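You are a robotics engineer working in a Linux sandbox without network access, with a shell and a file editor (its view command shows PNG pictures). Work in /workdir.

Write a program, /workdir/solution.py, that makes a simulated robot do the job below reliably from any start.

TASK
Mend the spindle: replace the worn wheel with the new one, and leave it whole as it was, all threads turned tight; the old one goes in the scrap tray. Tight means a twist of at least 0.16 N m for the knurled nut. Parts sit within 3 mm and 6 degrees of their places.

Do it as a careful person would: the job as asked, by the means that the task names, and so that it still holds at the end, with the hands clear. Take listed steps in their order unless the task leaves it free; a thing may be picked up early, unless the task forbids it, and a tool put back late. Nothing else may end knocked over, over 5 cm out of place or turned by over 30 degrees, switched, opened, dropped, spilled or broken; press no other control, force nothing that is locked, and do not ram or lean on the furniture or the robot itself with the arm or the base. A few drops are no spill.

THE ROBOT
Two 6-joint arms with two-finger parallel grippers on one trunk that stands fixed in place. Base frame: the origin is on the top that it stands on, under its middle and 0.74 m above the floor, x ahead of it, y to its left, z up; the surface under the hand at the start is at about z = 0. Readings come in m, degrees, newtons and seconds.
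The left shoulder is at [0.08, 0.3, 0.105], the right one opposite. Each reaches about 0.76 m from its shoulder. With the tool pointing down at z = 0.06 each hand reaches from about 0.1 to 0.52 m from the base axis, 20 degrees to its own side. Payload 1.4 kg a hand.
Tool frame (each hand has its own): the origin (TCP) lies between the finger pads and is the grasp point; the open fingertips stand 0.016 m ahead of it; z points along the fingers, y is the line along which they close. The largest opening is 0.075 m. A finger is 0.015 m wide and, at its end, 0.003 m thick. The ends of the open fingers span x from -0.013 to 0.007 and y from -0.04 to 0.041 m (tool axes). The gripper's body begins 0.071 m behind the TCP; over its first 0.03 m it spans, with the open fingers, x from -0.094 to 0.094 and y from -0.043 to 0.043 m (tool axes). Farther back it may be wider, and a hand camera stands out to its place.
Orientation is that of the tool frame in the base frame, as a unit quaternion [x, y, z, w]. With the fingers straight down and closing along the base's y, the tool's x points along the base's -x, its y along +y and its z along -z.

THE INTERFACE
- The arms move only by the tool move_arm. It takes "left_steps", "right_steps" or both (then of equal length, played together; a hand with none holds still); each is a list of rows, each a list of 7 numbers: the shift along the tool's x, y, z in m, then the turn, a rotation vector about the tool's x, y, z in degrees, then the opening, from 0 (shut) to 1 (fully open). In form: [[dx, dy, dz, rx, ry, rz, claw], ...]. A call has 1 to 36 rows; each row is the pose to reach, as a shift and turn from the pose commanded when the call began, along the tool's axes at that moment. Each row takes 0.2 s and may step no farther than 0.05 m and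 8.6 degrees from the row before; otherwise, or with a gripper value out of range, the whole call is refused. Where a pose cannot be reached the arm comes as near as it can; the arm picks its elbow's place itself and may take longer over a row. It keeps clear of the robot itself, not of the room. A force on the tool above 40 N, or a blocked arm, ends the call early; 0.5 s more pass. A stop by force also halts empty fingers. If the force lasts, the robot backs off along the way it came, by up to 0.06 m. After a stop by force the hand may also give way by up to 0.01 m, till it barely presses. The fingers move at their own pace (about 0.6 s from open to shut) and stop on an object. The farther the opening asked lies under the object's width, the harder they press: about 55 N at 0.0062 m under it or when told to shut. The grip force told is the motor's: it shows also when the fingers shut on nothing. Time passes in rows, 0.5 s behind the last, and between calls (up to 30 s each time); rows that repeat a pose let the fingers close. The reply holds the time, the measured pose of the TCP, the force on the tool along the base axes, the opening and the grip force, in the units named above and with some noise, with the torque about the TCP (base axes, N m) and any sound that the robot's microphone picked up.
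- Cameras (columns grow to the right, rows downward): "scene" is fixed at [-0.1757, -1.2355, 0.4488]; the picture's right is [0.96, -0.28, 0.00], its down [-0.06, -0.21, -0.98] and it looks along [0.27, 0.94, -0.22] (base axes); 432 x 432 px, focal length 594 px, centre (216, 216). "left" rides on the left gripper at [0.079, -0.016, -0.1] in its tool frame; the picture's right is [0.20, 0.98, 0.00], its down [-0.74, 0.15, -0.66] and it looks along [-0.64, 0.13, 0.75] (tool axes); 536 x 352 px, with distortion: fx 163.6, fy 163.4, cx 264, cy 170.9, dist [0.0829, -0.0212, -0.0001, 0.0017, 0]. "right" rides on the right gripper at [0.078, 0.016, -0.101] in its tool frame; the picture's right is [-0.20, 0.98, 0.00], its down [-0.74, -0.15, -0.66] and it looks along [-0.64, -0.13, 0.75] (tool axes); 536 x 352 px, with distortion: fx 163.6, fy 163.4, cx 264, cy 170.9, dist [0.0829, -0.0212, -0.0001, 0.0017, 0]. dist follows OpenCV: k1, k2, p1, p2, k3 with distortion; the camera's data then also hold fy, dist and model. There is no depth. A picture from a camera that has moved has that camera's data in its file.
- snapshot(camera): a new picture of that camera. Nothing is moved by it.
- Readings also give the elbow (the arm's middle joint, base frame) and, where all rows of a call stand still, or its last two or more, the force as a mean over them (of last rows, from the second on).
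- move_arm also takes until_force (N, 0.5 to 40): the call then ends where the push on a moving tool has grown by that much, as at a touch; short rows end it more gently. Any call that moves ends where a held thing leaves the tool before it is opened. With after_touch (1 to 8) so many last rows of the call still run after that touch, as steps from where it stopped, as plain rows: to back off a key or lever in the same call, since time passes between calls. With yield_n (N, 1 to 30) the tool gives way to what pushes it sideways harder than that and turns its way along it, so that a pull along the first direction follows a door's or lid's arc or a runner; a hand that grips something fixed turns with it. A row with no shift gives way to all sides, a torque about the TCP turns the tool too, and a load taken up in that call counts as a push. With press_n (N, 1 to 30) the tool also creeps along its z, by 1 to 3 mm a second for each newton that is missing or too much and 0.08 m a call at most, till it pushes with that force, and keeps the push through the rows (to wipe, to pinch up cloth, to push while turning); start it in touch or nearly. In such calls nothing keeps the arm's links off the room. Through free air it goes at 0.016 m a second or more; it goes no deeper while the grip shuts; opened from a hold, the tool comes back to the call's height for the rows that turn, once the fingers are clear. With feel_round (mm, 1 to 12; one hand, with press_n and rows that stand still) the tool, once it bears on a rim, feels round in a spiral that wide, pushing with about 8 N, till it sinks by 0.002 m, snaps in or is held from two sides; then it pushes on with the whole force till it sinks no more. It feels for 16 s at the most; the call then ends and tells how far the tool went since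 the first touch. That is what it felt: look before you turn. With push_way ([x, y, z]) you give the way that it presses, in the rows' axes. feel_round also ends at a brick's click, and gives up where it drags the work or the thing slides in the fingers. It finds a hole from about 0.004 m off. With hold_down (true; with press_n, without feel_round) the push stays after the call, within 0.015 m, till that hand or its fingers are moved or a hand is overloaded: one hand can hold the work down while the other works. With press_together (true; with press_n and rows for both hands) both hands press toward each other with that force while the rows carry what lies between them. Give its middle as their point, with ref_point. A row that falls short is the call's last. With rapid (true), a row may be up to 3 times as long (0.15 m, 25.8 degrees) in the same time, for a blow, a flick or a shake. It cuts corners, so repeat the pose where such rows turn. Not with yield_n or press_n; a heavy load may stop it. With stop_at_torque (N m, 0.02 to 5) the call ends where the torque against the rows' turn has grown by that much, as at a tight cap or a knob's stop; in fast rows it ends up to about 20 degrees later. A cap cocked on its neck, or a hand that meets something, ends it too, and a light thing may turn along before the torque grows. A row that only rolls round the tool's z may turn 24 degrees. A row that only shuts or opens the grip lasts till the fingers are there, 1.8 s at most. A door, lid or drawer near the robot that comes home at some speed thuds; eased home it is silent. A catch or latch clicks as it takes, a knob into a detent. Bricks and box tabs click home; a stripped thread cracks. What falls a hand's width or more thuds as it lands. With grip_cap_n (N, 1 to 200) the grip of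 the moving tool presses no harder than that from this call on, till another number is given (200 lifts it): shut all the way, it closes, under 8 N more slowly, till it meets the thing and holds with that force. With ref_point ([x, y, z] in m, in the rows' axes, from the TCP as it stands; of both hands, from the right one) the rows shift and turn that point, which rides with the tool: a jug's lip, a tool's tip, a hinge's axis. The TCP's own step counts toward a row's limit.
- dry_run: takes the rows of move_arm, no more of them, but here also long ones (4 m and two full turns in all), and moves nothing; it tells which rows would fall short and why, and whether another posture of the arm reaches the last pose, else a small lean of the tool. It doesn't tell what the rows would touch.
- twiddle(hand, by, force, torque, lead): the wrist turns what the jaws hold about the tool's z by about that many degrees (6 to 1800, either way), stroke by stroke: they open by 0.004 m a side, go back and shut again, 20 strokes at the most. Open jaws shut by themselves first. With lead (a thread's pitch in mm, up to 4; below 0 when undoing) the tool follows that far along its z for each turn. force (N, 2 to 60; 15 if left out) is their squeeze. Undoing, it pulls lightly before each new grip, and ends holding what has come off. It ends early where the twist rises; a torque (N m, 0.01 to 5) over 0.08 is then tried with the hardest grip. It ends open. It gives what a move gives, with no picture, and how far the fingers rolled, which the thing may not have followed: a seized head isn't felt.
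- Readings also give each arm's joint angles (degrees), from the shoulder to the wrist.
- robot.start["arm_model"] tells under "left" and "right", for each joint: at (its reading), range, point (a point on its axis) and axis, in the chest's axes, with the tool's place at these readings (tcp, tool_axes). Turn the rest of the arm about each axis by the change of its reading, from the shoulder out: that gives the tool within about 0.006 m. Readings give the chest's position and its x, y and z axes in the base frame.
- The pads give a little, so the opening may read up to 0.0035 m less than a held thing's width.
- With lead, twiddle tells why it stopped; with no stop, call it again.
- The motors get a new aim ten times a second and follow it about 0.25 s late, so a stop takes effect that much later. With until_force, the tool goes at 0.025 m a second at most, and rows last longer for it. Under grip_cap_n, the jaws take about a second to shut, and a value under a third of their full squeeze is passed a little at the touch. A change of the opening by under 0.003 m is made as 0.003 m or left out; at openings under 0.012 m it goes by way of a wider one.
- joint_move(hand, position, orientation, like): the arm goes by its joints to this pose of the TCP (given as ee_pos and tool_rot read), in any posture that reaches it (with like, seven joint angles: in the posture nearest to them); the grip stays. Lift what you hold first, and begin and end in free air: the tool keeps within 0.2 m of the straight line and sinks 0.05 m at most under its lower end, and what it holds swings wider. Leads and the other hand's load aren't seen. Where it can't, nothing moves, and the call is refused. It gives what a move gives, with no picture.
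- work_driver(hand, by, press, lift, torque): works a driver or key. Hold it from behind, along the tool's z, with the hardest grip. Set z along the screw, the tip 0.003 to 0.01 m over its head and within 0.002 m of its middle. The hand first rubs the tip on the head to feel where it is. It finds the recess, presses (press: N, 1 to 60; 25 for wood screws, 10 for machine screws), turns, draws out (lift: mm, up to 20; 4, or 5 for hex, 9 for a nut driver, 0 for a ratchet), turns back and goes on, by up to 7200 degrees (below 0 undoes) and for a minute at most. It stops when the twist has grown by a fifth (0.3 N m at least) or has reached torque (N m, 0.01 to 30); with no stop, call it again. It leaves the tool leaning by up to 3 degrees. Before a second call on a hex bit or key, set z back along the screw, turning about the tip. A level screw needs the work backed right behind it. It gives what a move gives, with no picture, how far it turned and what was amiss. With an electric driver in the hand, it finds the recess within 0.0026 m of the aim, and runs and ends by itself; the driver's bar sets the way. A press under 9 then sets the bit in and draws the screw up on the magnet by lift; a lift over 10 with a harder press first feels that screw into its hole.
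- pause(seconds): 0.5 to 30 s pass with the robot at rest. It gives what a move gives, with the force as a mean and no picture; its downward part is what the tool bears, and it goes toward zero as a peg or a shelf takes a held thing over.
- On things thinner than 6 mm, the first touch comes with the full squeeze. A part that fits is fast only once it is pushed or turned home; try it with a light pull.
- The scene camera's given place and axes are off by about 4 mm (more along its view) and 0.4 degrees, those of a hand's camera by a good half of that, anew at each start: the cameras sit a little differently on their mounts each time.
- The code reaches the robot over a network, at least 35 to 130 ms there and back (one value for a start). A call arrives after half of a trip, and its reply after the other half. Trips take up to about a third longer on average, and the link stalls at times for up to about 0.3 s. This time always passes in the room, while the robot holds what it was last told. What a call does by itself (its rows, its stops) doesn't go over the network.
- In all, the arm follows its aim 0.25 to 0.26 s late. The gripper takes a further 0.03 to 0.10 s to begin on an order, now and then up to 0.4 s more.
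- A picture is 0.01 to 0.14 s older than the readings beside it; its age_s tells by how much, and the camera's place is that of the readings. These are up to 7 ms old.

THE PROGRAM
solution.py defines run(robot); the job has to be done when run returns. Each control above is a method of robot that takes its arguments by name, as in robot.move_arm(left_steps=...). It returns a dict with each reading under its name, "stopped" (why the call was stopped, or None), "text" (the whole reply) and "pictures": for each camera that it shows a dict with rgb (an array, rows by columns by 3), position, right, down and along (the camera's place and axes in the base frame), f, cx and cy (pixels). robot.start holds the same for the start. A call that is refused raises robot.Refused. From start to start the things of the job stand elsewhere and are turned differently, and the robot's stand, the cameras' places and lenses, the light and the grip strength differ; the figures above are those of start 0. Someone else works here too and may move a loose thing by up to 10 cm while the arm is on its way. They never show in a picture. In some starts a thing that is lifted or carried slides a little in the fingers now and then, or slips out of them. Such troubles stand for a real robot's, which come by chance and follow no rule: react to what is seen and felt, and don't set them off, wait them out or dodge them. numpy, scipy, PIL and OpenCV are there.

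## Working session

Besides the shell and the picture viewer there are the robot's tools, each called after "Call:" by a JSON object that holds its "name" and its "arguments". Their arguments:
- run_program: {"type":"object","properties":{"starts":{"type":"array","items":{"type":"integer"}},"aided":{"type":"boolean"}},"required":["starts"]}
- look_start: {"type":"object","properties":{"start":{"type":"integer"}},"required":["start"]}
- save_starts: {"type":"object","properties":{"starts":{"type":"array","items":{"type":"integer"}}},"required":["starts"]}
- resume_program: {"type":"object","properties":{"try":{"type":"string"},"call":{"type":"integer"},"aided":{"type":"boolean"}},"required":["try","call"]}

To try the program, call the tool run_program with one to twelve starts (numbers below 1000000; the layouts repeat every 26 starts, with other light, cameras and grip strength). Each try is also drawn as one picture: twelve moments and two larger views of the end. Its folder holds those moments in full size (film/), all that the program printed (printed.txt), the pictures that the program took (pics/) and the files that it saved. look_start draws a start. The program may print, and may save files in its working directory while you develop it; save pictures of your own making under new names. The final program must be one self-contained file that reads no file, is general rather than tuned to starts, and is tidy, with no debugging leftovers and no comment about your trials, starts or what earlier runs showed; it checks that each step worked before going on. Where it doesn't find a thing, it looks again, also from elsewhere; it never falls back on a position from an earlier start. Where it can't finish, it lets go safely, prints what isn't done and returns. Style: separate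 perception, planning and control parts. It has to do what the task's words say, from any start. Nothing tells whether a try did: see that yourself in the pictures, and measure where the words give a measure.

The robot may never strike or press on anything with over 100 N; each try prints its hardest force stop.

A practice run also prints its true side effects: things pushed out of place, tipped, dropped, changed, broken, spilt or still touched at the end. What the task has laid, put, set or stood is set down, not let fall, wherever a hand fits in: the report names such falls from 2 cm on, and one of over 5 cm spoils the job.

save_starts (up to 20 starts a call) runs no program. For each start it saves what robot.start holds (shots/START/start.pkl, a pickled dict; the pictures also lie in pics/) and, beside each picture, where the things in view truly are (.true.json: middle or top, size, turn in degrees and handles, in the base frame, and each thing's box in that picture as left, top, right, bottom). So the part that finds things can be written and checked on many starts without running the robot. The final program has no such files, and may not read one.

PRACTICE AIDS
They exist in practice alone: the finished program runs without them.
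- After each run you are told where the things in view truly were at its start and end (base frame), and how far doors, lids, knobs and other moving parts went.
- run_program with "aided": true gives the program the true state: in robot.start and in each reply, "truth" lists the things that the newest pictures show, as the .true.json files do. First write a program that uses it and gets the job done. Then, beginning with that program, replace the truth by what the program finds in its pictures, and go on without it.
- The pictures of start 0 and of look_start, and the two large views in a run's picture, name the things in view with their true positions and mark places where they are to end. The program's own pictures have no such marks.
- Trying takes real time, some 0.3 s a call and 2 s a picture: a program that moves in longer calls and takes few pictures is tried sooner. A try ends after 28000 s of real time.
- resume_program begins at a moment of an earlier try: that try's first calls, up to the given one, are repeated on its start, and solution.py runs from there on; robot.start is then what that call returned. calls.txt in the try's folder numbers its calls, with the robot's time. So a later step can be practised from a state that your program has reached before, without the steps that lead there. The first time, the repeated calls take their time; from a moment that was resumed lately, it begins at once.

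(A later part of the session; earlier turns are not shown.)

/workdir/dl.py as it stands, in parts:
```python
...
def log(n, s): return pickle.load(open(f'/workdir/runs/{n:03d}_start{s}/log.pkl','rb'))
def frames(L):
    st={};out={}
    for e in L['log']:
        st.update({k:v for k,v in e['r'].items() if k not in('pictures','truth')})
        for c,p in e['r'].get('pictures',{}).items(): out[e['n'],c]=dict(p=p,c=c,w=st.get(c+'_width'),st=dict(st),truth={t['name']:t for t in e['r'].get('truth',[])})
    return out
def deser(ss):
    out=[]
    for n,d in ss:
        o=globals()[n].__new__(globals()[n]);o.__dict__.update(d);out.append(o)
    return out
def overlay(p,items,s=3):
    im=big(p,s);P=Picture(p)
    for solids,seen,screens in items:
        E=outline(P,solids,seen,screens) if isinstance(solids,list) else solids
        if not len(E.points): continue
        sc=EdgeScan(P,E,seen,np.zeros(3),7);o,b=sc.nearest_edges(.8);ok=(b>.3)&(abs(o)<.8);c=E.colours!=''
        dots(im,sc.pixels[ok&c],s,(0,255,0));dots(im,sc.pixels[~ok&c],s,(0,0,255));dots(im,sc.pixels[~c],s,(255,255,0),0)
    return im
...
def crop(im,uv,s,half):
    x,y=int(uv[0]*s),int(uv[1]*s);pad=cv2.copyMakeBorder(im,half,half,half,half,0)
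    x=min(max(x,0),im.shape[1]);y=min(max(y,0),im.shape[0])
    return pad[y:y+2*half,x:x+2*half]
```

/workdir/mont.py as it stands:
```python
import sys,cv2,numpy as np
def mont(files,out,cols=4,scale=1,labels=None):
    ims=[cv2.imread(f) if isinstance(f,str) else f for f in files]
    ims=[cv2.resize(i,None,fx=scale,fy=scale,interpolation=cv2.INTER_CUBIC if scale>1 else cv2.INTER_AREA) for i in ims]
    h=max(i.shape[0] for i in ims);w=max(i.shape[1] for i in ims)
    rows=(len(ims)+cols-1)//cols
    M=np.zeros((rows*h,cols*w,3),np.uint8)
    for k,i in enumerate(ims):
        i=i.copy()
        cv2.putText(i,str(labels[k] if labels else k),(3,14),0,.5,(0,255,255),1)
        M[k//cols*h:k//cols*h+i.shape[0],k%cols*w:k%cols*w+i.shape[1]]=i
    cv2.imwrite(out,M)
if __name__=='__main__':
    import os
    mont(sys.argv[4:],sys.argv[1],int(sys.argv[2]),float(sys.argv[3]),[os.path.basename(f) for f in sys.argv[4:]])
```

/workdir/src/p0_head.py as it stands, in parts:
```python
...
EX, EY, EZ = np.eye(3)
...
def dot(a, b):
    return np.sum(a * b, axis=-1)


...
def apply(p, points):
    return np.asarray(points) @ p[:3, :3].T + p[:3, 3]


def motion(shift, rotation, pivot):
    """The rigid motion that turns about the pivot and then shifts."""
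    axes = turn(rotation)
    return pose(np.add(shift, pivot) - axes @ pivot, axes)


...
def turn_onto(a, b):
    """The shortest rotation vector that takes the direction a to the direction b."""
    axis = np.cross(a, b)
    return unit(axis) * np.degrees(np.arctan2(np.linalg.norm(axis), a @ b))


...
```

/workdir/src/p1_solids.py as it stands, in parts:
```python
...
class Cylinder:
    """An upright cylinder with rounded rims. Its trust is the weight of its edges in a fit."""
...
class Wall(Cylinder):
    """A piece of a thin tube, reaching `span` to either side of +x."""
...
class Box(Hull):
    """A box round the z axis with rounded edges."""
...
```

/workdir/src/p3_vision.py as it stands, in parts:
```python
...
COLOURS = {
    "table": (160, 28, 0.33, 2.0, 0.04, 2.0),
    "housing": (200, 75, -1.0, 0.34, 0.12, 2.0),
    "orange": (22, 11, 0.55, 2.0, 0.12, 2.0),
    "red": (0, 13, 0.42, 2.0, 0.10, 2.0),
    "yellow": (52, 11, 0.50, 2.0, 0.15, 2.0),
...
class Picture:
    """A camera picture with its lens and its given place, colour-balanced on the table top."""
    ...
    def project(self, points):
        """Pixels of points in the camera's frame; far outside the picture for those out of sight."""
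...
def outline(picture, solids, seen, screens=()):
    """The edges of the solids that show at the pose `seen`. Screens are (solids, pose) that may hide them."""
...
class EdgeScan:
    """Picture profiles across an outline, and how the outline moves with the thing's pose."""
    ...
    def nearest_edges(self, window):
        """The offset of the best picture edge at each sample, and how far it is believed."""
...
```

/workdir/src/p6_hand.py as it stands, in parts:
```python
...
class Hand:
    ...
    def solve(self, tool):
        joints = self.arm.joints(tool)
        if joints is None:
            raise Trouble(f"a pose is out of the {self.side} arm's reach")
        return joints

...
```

View /workdir/v/a.png

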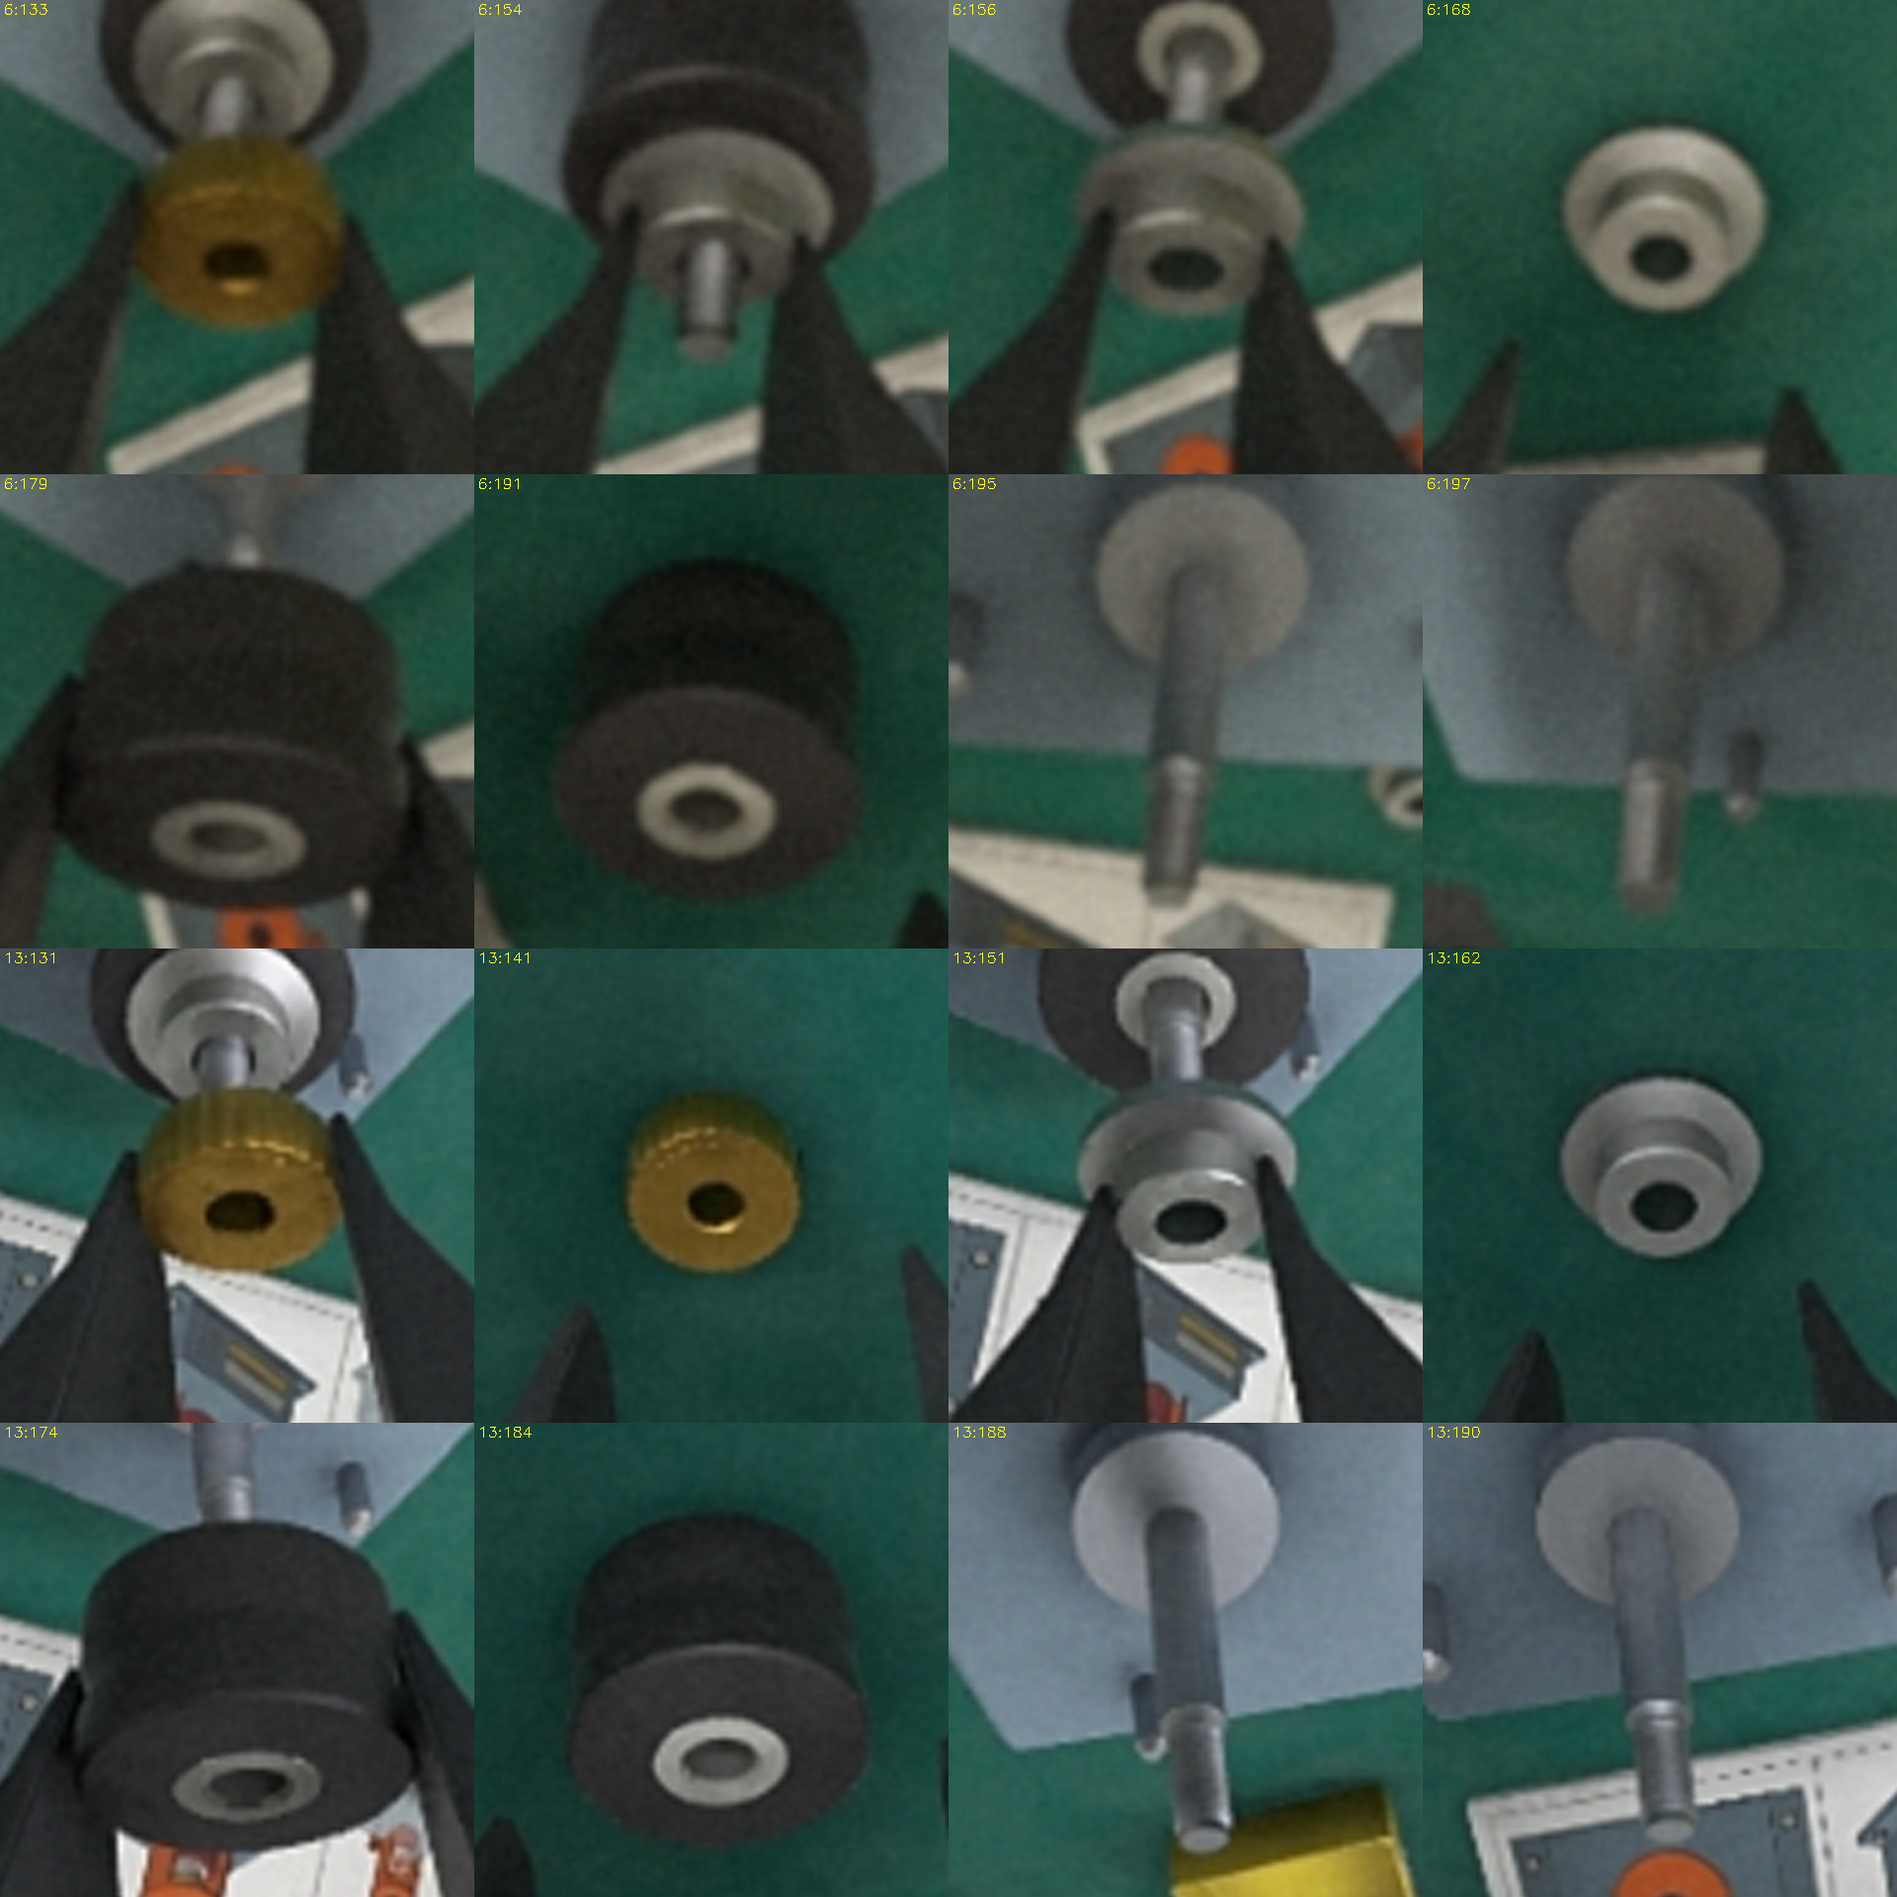

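```bash
cd /workdir && cat shots/1/pics/000_scene.true.json | head -120; cat > dq.py <<'EOF'
from dl import *
from scipy.spatial import cKDTree
Q=dict(bx=.06,by=.07,bz=.0625,bf=.002,fx=.062,fy=.092,fz=.006,
 gr=.039,gz0=.0812,gz1=.0838,gf=.0003,wr=.0386,wb=.0364,wz=-.001,ws=122.3,kr=.013,k0=.089,kz=.105,kf=.0015,ex=.0163,ey=.05,er=.009,ez0=0,ez1=.0138,
 pr=.004,pz=.084,pf=.002,Wr=.027,Wf=.0015,Fr=.019,Fz=.004,Hr=.013,Hz=.014,Hb=.0063,Nr=.0168,Nf=.001,Nz=.013,Nb=.0055,Or=.027,Of=.0015,Lr=.0125,Cr=.019,Cz=.074,C0=.070,s1=.006,sz=.11,s2=.005,st=.136,sf=.001,Wz=.032)
def housing(q,t=0): return [Box('housing',q['bx'],q['by'],-.01,q['bz'],q['bf']),Box('housing',q['fx'],q['fy'],0,q['fz'],.0005,trust=.6),
   Cylinder('steel',q['Cr'],q['C0'],q['Cz'],trust=t),Cylinder('steel',q['s1'],.06,q['sz'],trust=t),Cylinder('steel',q['s2'],.1,q['st'],q['sf'],trust=t)]+[Cylinder('steel',q['pr'],.06,q['pz'],q['pf'],(q['ex'],s*q['ey']),trust=t) for s in(-1,1)]
def guard(q,z=0): return [Cylinder('orange',q['gr'],z+q['gz0'],z+q['gz1'],q['gf']),Wall('orange',q['wr'],q['wb'],z+q['wz'],z+q['gz0']+.001,q['ws']),Cylinder('dark',q['kr'],z+q['k0'],z+q['kz'],q['kf'],trust=.5)]+[Cylinder('orange',q['er'],z+q['ez0'],z+q['ez1'],.0005,(q['ex'],s*q['ey'])) for s in(-1,1)]
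def worn(q,z=0): return [Cylinder('dark',q['Or'],z,z+q['Wz'],q['Of'],trust=.3),Cylinder('white',q['Lr'],z+q['Wz'],z+q['Wz']+.0001)]
def new(q,z=0): return [Cylinder('red',q['Wr'],z,z+q['Wz'],q['Wf']),Cylinder('white',q['Lr'],z+q['Wz'],z+q['Wz']+.0001)]
def flange(q,z=0): return [Cylinder('steel',q['Fr'],z+q['Fz']-.0001,z+q['Fz']),Cylinder('steel',q['Hr'],z+q['Fz'],z+q['Hz'],.0005),Cylinder('dark',q['Hb'],z+q['Hz'],z+q['Hz']+.0001)]
def nut(q,z=0): return [Cylinder('brass',q['Nr'],z,z+q['Nz'],q['Nf']),Cylinder('hole',q['Nb'],z+q['Nz'],z+q['Nz']+.0001)]
COLOURS['hole']=(0,999,-1,2,-1,.2)
def bundle(obs,q,names,rounds=4):
    for it in range(rounds):
        H=np.diag([1/(30 if n=='ws' else .01)**2 for n in names]);g=np.zeros(len(names));res=[]
        for o in obs:
            P=o['P'];E=outline(P,o['model'](q),o['seen'],o['screens']);sc=EdgeScan(P,E,o['seen'],np.zeros(3),7)
            win=1.5 if it<rounds//2 else .8
            off,b=sc.nearest_edges(win);w=b*E.weights/(1+(2*off/win)**2)/.3**2;Jq=[]
            for n in names:
                d=.02 if n=='ws' else 1e-5
                E2=outline(P,o['model']({**q,n:q[n]+d}),o['seen'],o['screens']);dd,i=cKDTree(E2.points).query(E.points)
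                Jq.append(np.where(dd<1e-4,dot(E2.points[i]-E.points,sc.jacobian[:,:3])/d,0))
            Jq=np.array(Jq).T;J=sc.jacobian
            pr=np.array([.01]*3+[3]*3);gp=(J.T*w)@off
            if 'up' in o:   # known up direction in the camera frame
                pr[3:5]=.15;e=turn_onto(EZ,o['seen'][:3,:3].T@o['up']);gp[3:5]+=e[:2]/.15**2
            A=np.linalg.inv((J.T*w)@J+np.diag(pr**-2.));B=(J.T*w)@Jq
            H+=(Jq.T*w)@Jq-B.T@A@B;g+=(Jq.T*w)@off-B.T@A@gp;o['s']=(A,B,gp);res+=list(off[(b>.3)&(E.colours!='')])
        dq=np.linalg.solve(H,g)
        for n,d in zip(names,dq): q[n]+=d
        for o in obs: A,B,gp=o['s'];c=A@(gp-B@dq);o['seen']=o['seen']@motion(c[:3],c[3:],np.zeros(3))
    print('mad',np.median(np.abs(res)).round(3),' '.join(f'{n}={q[n]*(1 if n=="ws" else 1e3):.2f}({s*(1 if n=="ws" else 1e3):.2f})' for n,s in zip(names,np.sqrt(np.diag(np.linalg.inv(H))))))
def kind(f):
    c=[d['colour'] for _,d in f['solids']]
    if c[0]=='housing': return 'H'+str(len(c)-6)
    return {'orange':'guard','brass':'nut','steel':'flange','dark':'worn','red':'new'}[c[0]]
def allfits(runs):
    for n,s in runs:
        L=log(n,s);F=frames(L)
        for f in L['fits']:
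            fr=F[f['id']];yield dict(s=s,id=f['id'],kind=kind(f),fr=fr,P=Picture(fr['p']),seen=f['fit'][0],sup=f['fit'][1],screens=[(deser(a),b) for a,b in f['screens']],guess=f['guess'],doubt=f['doubt'],pivot=f['pivot'])
EOF
cat > t4.py <<'EOF'
from dq import *
A=list(allfits([(7,s) for s in (1,6,13,20)]))
from collections import Counter;print(Counter(a['kind'] for a in A))
obs=[dict(a,model=lambda q:housing(q,1)) for a in A if a['kind']=='H0' and len(a['screens'])==1]
bundle(obs,Q,'bx bz bf fx fy fz Cr Cz s1 s2 st pr pz ex ey'.split(),6)
mont([crop(overlay(o['fr']['p'],[(o['model'](Q),o['seen'],o['screens'])],4),o['P'].project(apply(o['seen'],[0,0,.08])),4,330) for o in obs[3:9]],'v/a.png',3)
EOF
time python3 t4.py
```

```text
{"time_s": 0.0, "things": [{"name": "new wheel", "centre": [0.294, -0.287, 0.016], "size": [0.054, 0.054, 0.032], "yaw": -103.0, "tilt": 0, "foot_top_z": [0.0, 0.032], "box": [225, 184, 250, 209]}, {"name": "wheel flange", "centre": [0.2, -0.07, 0.113], "size": [0.038, 0.038, 0.014], "yaw": -90.0, "tilt": 0, "foot_top_z": [0.106, 0.12], "box": [211, 232, 223, 242]}, {"name": "wheel guard", "centre": [0.2, -0.07, 0.117], "size": [0.118, 0.078, 0.105], "yaw": -90.0, "tilt": 0, "foot_top_z": [0.064, 0.169], "box": [184, 204, 235, 267]}, {"name": "worn wheel", "centre": [0.2, -0.07, 0.09], "size": [0.054, 0.054, 0.032], "yaw": -90.0, "tilt": 0, "foot_top_z": [0.074, 0.106], "box": [211, 231, 227, 258]}, {"name": "scrap", "top": [0.197, 0.185, 0.004], "size": [0.144, 0.104], "yaw": -101.0}, {"name": "scrap tray", "centre": [0.197, 0.185, 0.015], "size": [0.15, 0.11, 0.03], "yaw": -101.0, "tilt": 0, "foot_top_z": [0.0, 0.03], "box": [94, 313, 175, 393]}, {"name": "leaflet", "centre": [0.419, -0.002, 0.133], "size": [0.42, 0.193, 0.265], "yaw": -90.0,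 "tilt": 0, "foot_top_z": [0.0, 0.265], "box": [0, 84, 203, 318]}, {"name": "die spring", "centre": [0.245, -0.665, 0.015], "size": [0.023, 0.023, 0.03], "yaw": -90.0, "tilt": 0, "foot_top_z": [0.0, 0.03], "box": [331, 126, 340, 140]}, {"name": "guide pillar", "centre": [0.099, -0.595, 0.053], "size": [0.014, 0.014, 0.09], "yaw": -90.0, "tilt": 0, "foot_top_z": [0.008, 0.098], "box": [374, 133, 386, 162]}, {"name": "die bush", "centre": [0.18, -0.65, 0.011], "size": [0.02, 0.02, 0.022], "yaw": -90.0, "tilt": 0, "foot_top_z": [0.0, 0.022], "box": [350, 139, 360, 150]}]}Counter({'H4': 44, 'H0': 20, 'H3': 16, 'H1': 16, 'guard': 12, 'nut': 12, 'flange': 12, 'worn': 12, 'H9': 8})
mad 0.078 bx=60.06(0.04) bz=59.06(0.18) bf=1.61(0.28) fx=62.21(0.10) fy=92.08(0.08) fz=2.28(0.27) Cr=19.13(0.06) Cz=70.07(0.12) s1=5.98(0.04) s2=5.10(0.03) st=132.25(0.14) pr=3.79(0.08) pz=80.76(0.21) ex=16.28(0.09) ey=48.77(0.19)
real	0m9.073s
user	0m8.046s
sys	0m0.612s
```

View /workdir/v/a.png

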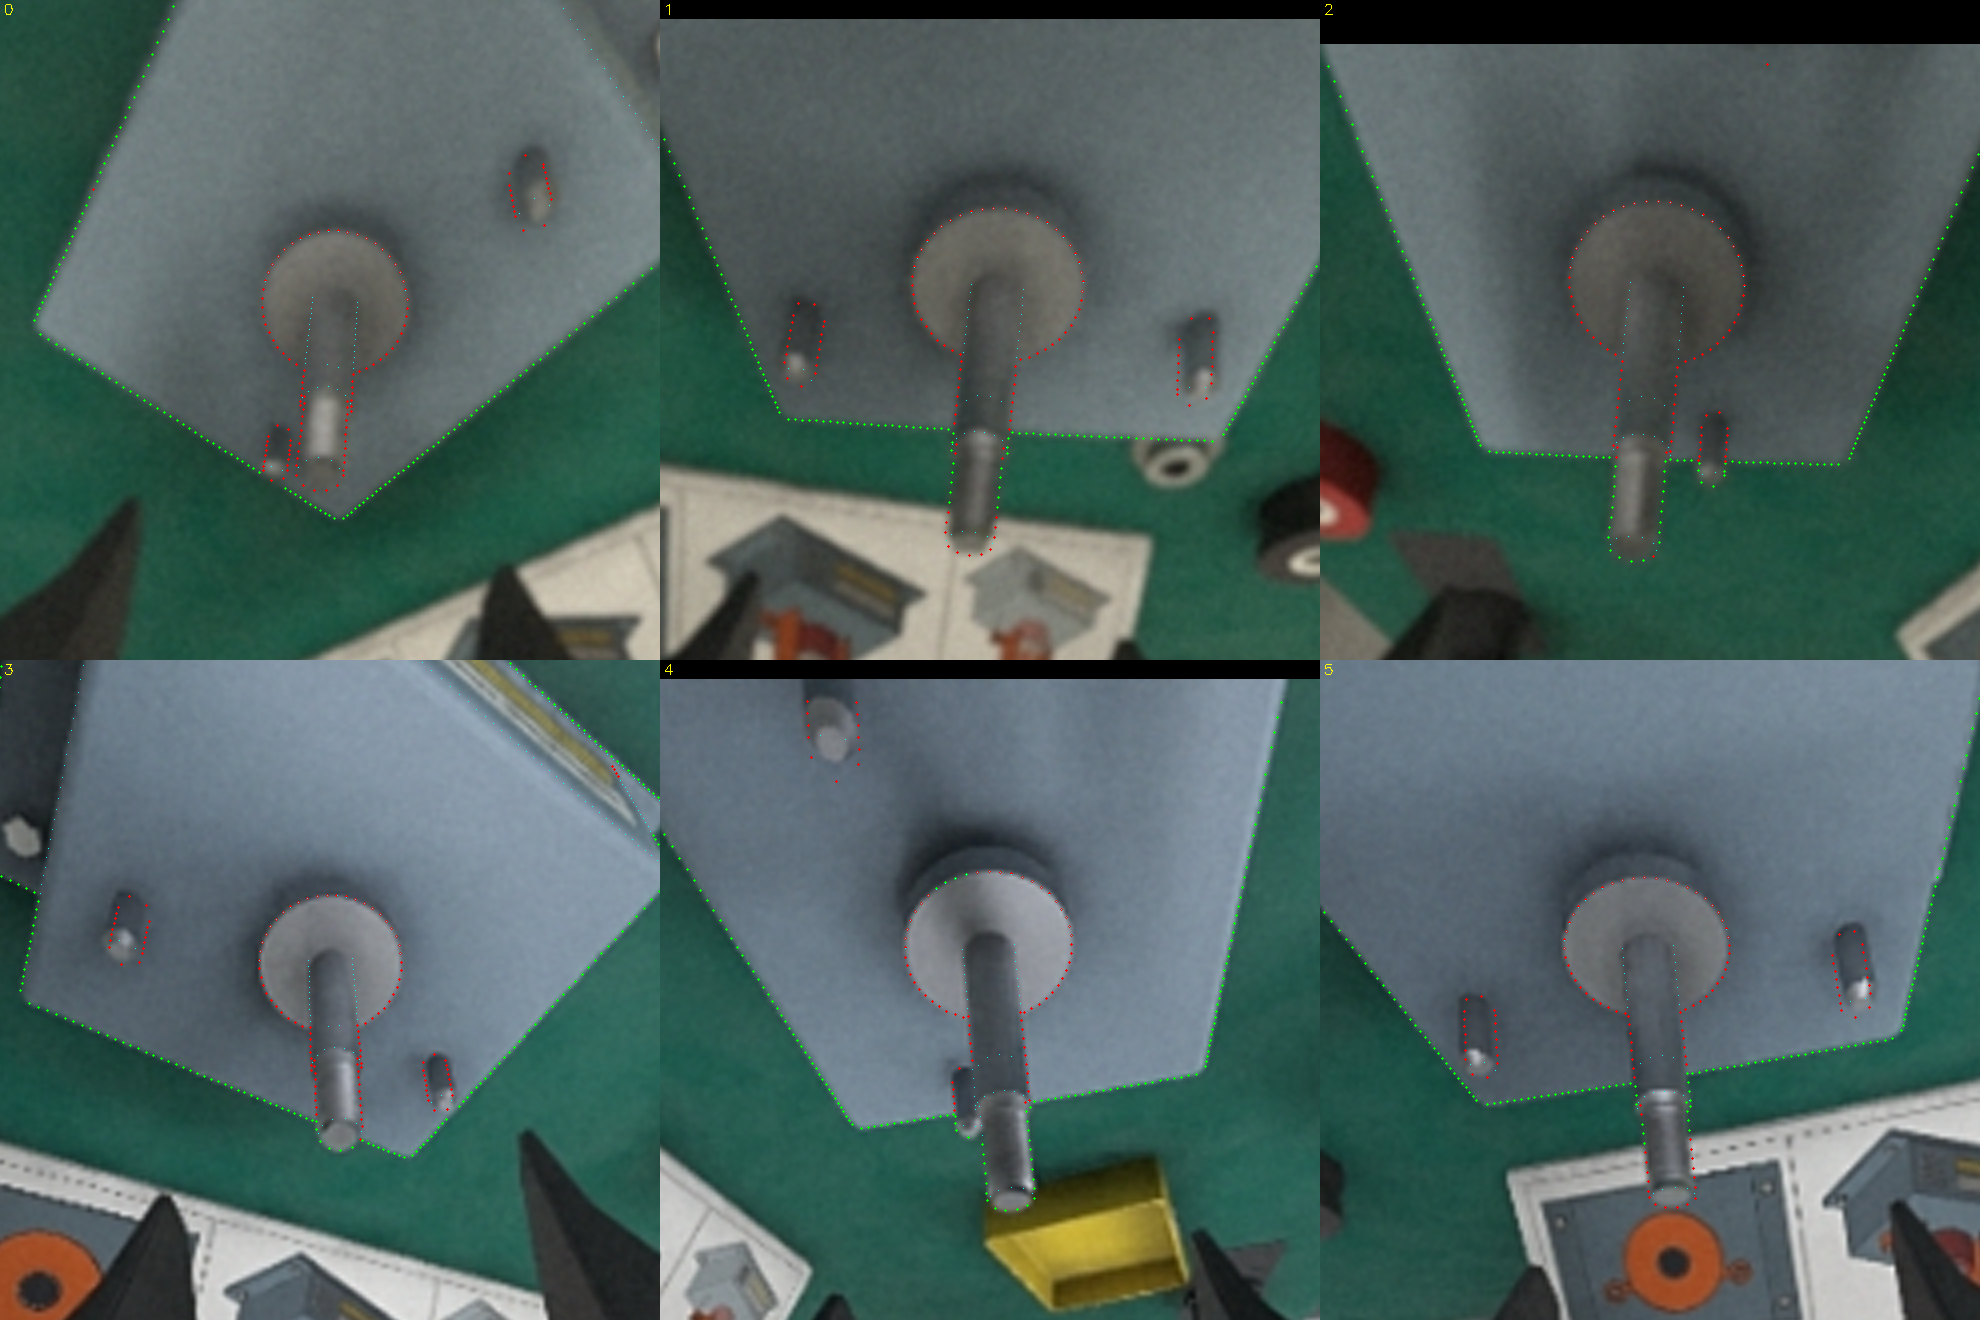

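```bash
cd /workdir && cat > t4.py <<'EOF'
from dq import *
import dq
Q.update(bz=.063,bf=.0016,Cr=.019,C0=.064,st=.136,pz=.084,sz=.118)
def housing(q,t=1): return [Box('housing',q['bx'],q['by'],-.01,q['bz'],q['bf']),Box('housing',q['fx'],q['fy'],0,q['fz'],.0005,trust=.6),
   Cylinder('housing',q['Cr'],q['C0'],q['Cz'],trust=3*t),Cylinder('housing',q['s1'],.06,q['sz'],trust=t),Cylinder('housing',q['s2'],.1,q['st'],q['sf'],trust=t)]+[Cylinder('housing',q['pr'],.06,q['pz'],q['pf'],(q['ex'],s*q['ey']),trust=0) for s in(-1,1)]
A=list(allfits([(7,s) for s in (1,6,13,20)]))
M={'H0':lambda q:housing(q),'H1':lambda q:housing(q)+worn(q,.074),'H3':lambda q:housing(q)+worn(q,.074)+flange(q,.106),'H9':lambda q:housing(q)+worn(q,.074)+flange(q,.106)+nut(q,.12)+guard(q,.064),
 'H4':lambda q:housing(q)+worn(q,.074)+flange(q,.106)+nut(q,.12),'guard':guard,'nut':nut,'flange':flange,'worn':worn}
obs=[];n4={}
for i,a in enumerate(A):
    if a['kind']=='H4':
        n4[a['s']]=n4.get(a['s'],0)+1
        if n4[a['s']]>5: continue
    o=dict(a,model=M[a['kind']])
    if a['kind'][0]!='H' and i+1<len(A) and A[i+1]['id']==a['id']: o['up']=A[i+1]['seen'][:3,2]
    obs.append(o)
print(len(obs))
bundle([o for o in obs if o['kind'] in('H0','H1','worn')],Q,'bx bz bf fz Or Of Lr'.split(),4)
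bundle([o for o in obs if o['kind'] in('H3','flange')],Q,'Fr Fz Hr Hz Hb'.split(),6)
bundle([o for o in obs if o['kind'] in('H4','nut')],Q,'Nr Nf Nz Nb'.split(),6)
bundle([o for o in obs if o['kind'] in('H9','guard')],Q,'gr gz0 gz1 wr wb wz ws kr k0 kz ex ey er ez0 ez1'.split(),4)
pickle.dump(Q,open('Q.pkl','wb'))
sel=[o for o in obs if o['s'] in(6,) and o['kind'] in('H3','flange','nut','worn','guard')]
mont([crop(overlay(o['fr']['p'],[(o['model'](Q),o['seen'],o['screens'])],5 if o['kind']!='guard' else 3),o['P'].project(apply(o['seen'],[0,0,.11 if o['kind'][0]=='H' else .01 if o['kind']!='guard' else .05])),5 if o['kind']!='guard' else 3,220) for o in sel],'v/a.png',4)
EOF
time python3 t4.py
```

```text
128
mad 0.101 bx=59.97(0.02) bz=63.04(0.05) bf=1.99(0.09) fz=6.06(0.06) Or=26.82(0.03) Of=1.42(0.08) Lr=11.81(0.02)
mad 0.089 Fr=19.18(0.02) Fz=3.64(0.05) Hr=12.84(0.03) Hz=14.14(0.06) Hb=6.05(0.02)
mad 0.123 Nr=16.72(0.02) Nf=1.34(0.07) Nz=13.42(0.05) Nb=5.59(0.02)
mad 0.168 gr=39.24(0.02) gz0=80.13(0.06) gz1=83.30(0.05) wr=38.65(0.02) wb=37.05(0.04) wz=-1.12(0.07) ws=122.41(0.04) kr=12.69(0.05) k0=87.85(0.29) kz=104.70(0.07) ex=16.29(0.10) ey=49.88(0.05) er=8.95(0.02) ez0=-0.17(0.19) ez1=13.80(0.18)Traceback (most recent call last):
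  File "/workdir/t4.py", line 24, in <module>
    mont([crop(overlay(o['fr']['p'],[(o['model'](Q),o['seen'],o['screens'])],5 if o['kind']!='guard' else 3),o['P'].project(apply(o['seen'],[0,0,.11 if o['kind'][0]=='H' else .01 if o['kind']!='guard' else .05])),5 if o['kind']!='guard' else 3,220) for o in sel],'v/a.png',4)
    ~~~~^^^^^^^^^^^^^^^^^^^^^^^^^^^^^^^^^^^^^^^^^^^^^^^^^^^^^^^^^^^^^^^^^^^^^^^^^^^^^^^^^^^^^^^^^^^^^^^^^^^^^^^^^^^^^^^^^^^^^^^^^^^^^^^^^^^^^^^^^^^^^^^^^^^^^^^^^^^^^^^^^^^^^^^^^^^^^^^^^^^^^^^^^^^^^^^^^^^^^^^^^^^^^^^^^^^^^^^^^^^^^^^^^^^^^^^^^^^^^^^^^^^^^^^^^^^^^^^^^^^^^^^^^^^
  File "/workdir/mont.py", line 5, in mont
    h=max(i.shape[0] for i in ims);w=max(i.shape[1] for i in ims)
ValueError: max() iterable argument is empty

real	0m38.503s
user	0m36.078s
sys	0m1.518s
```

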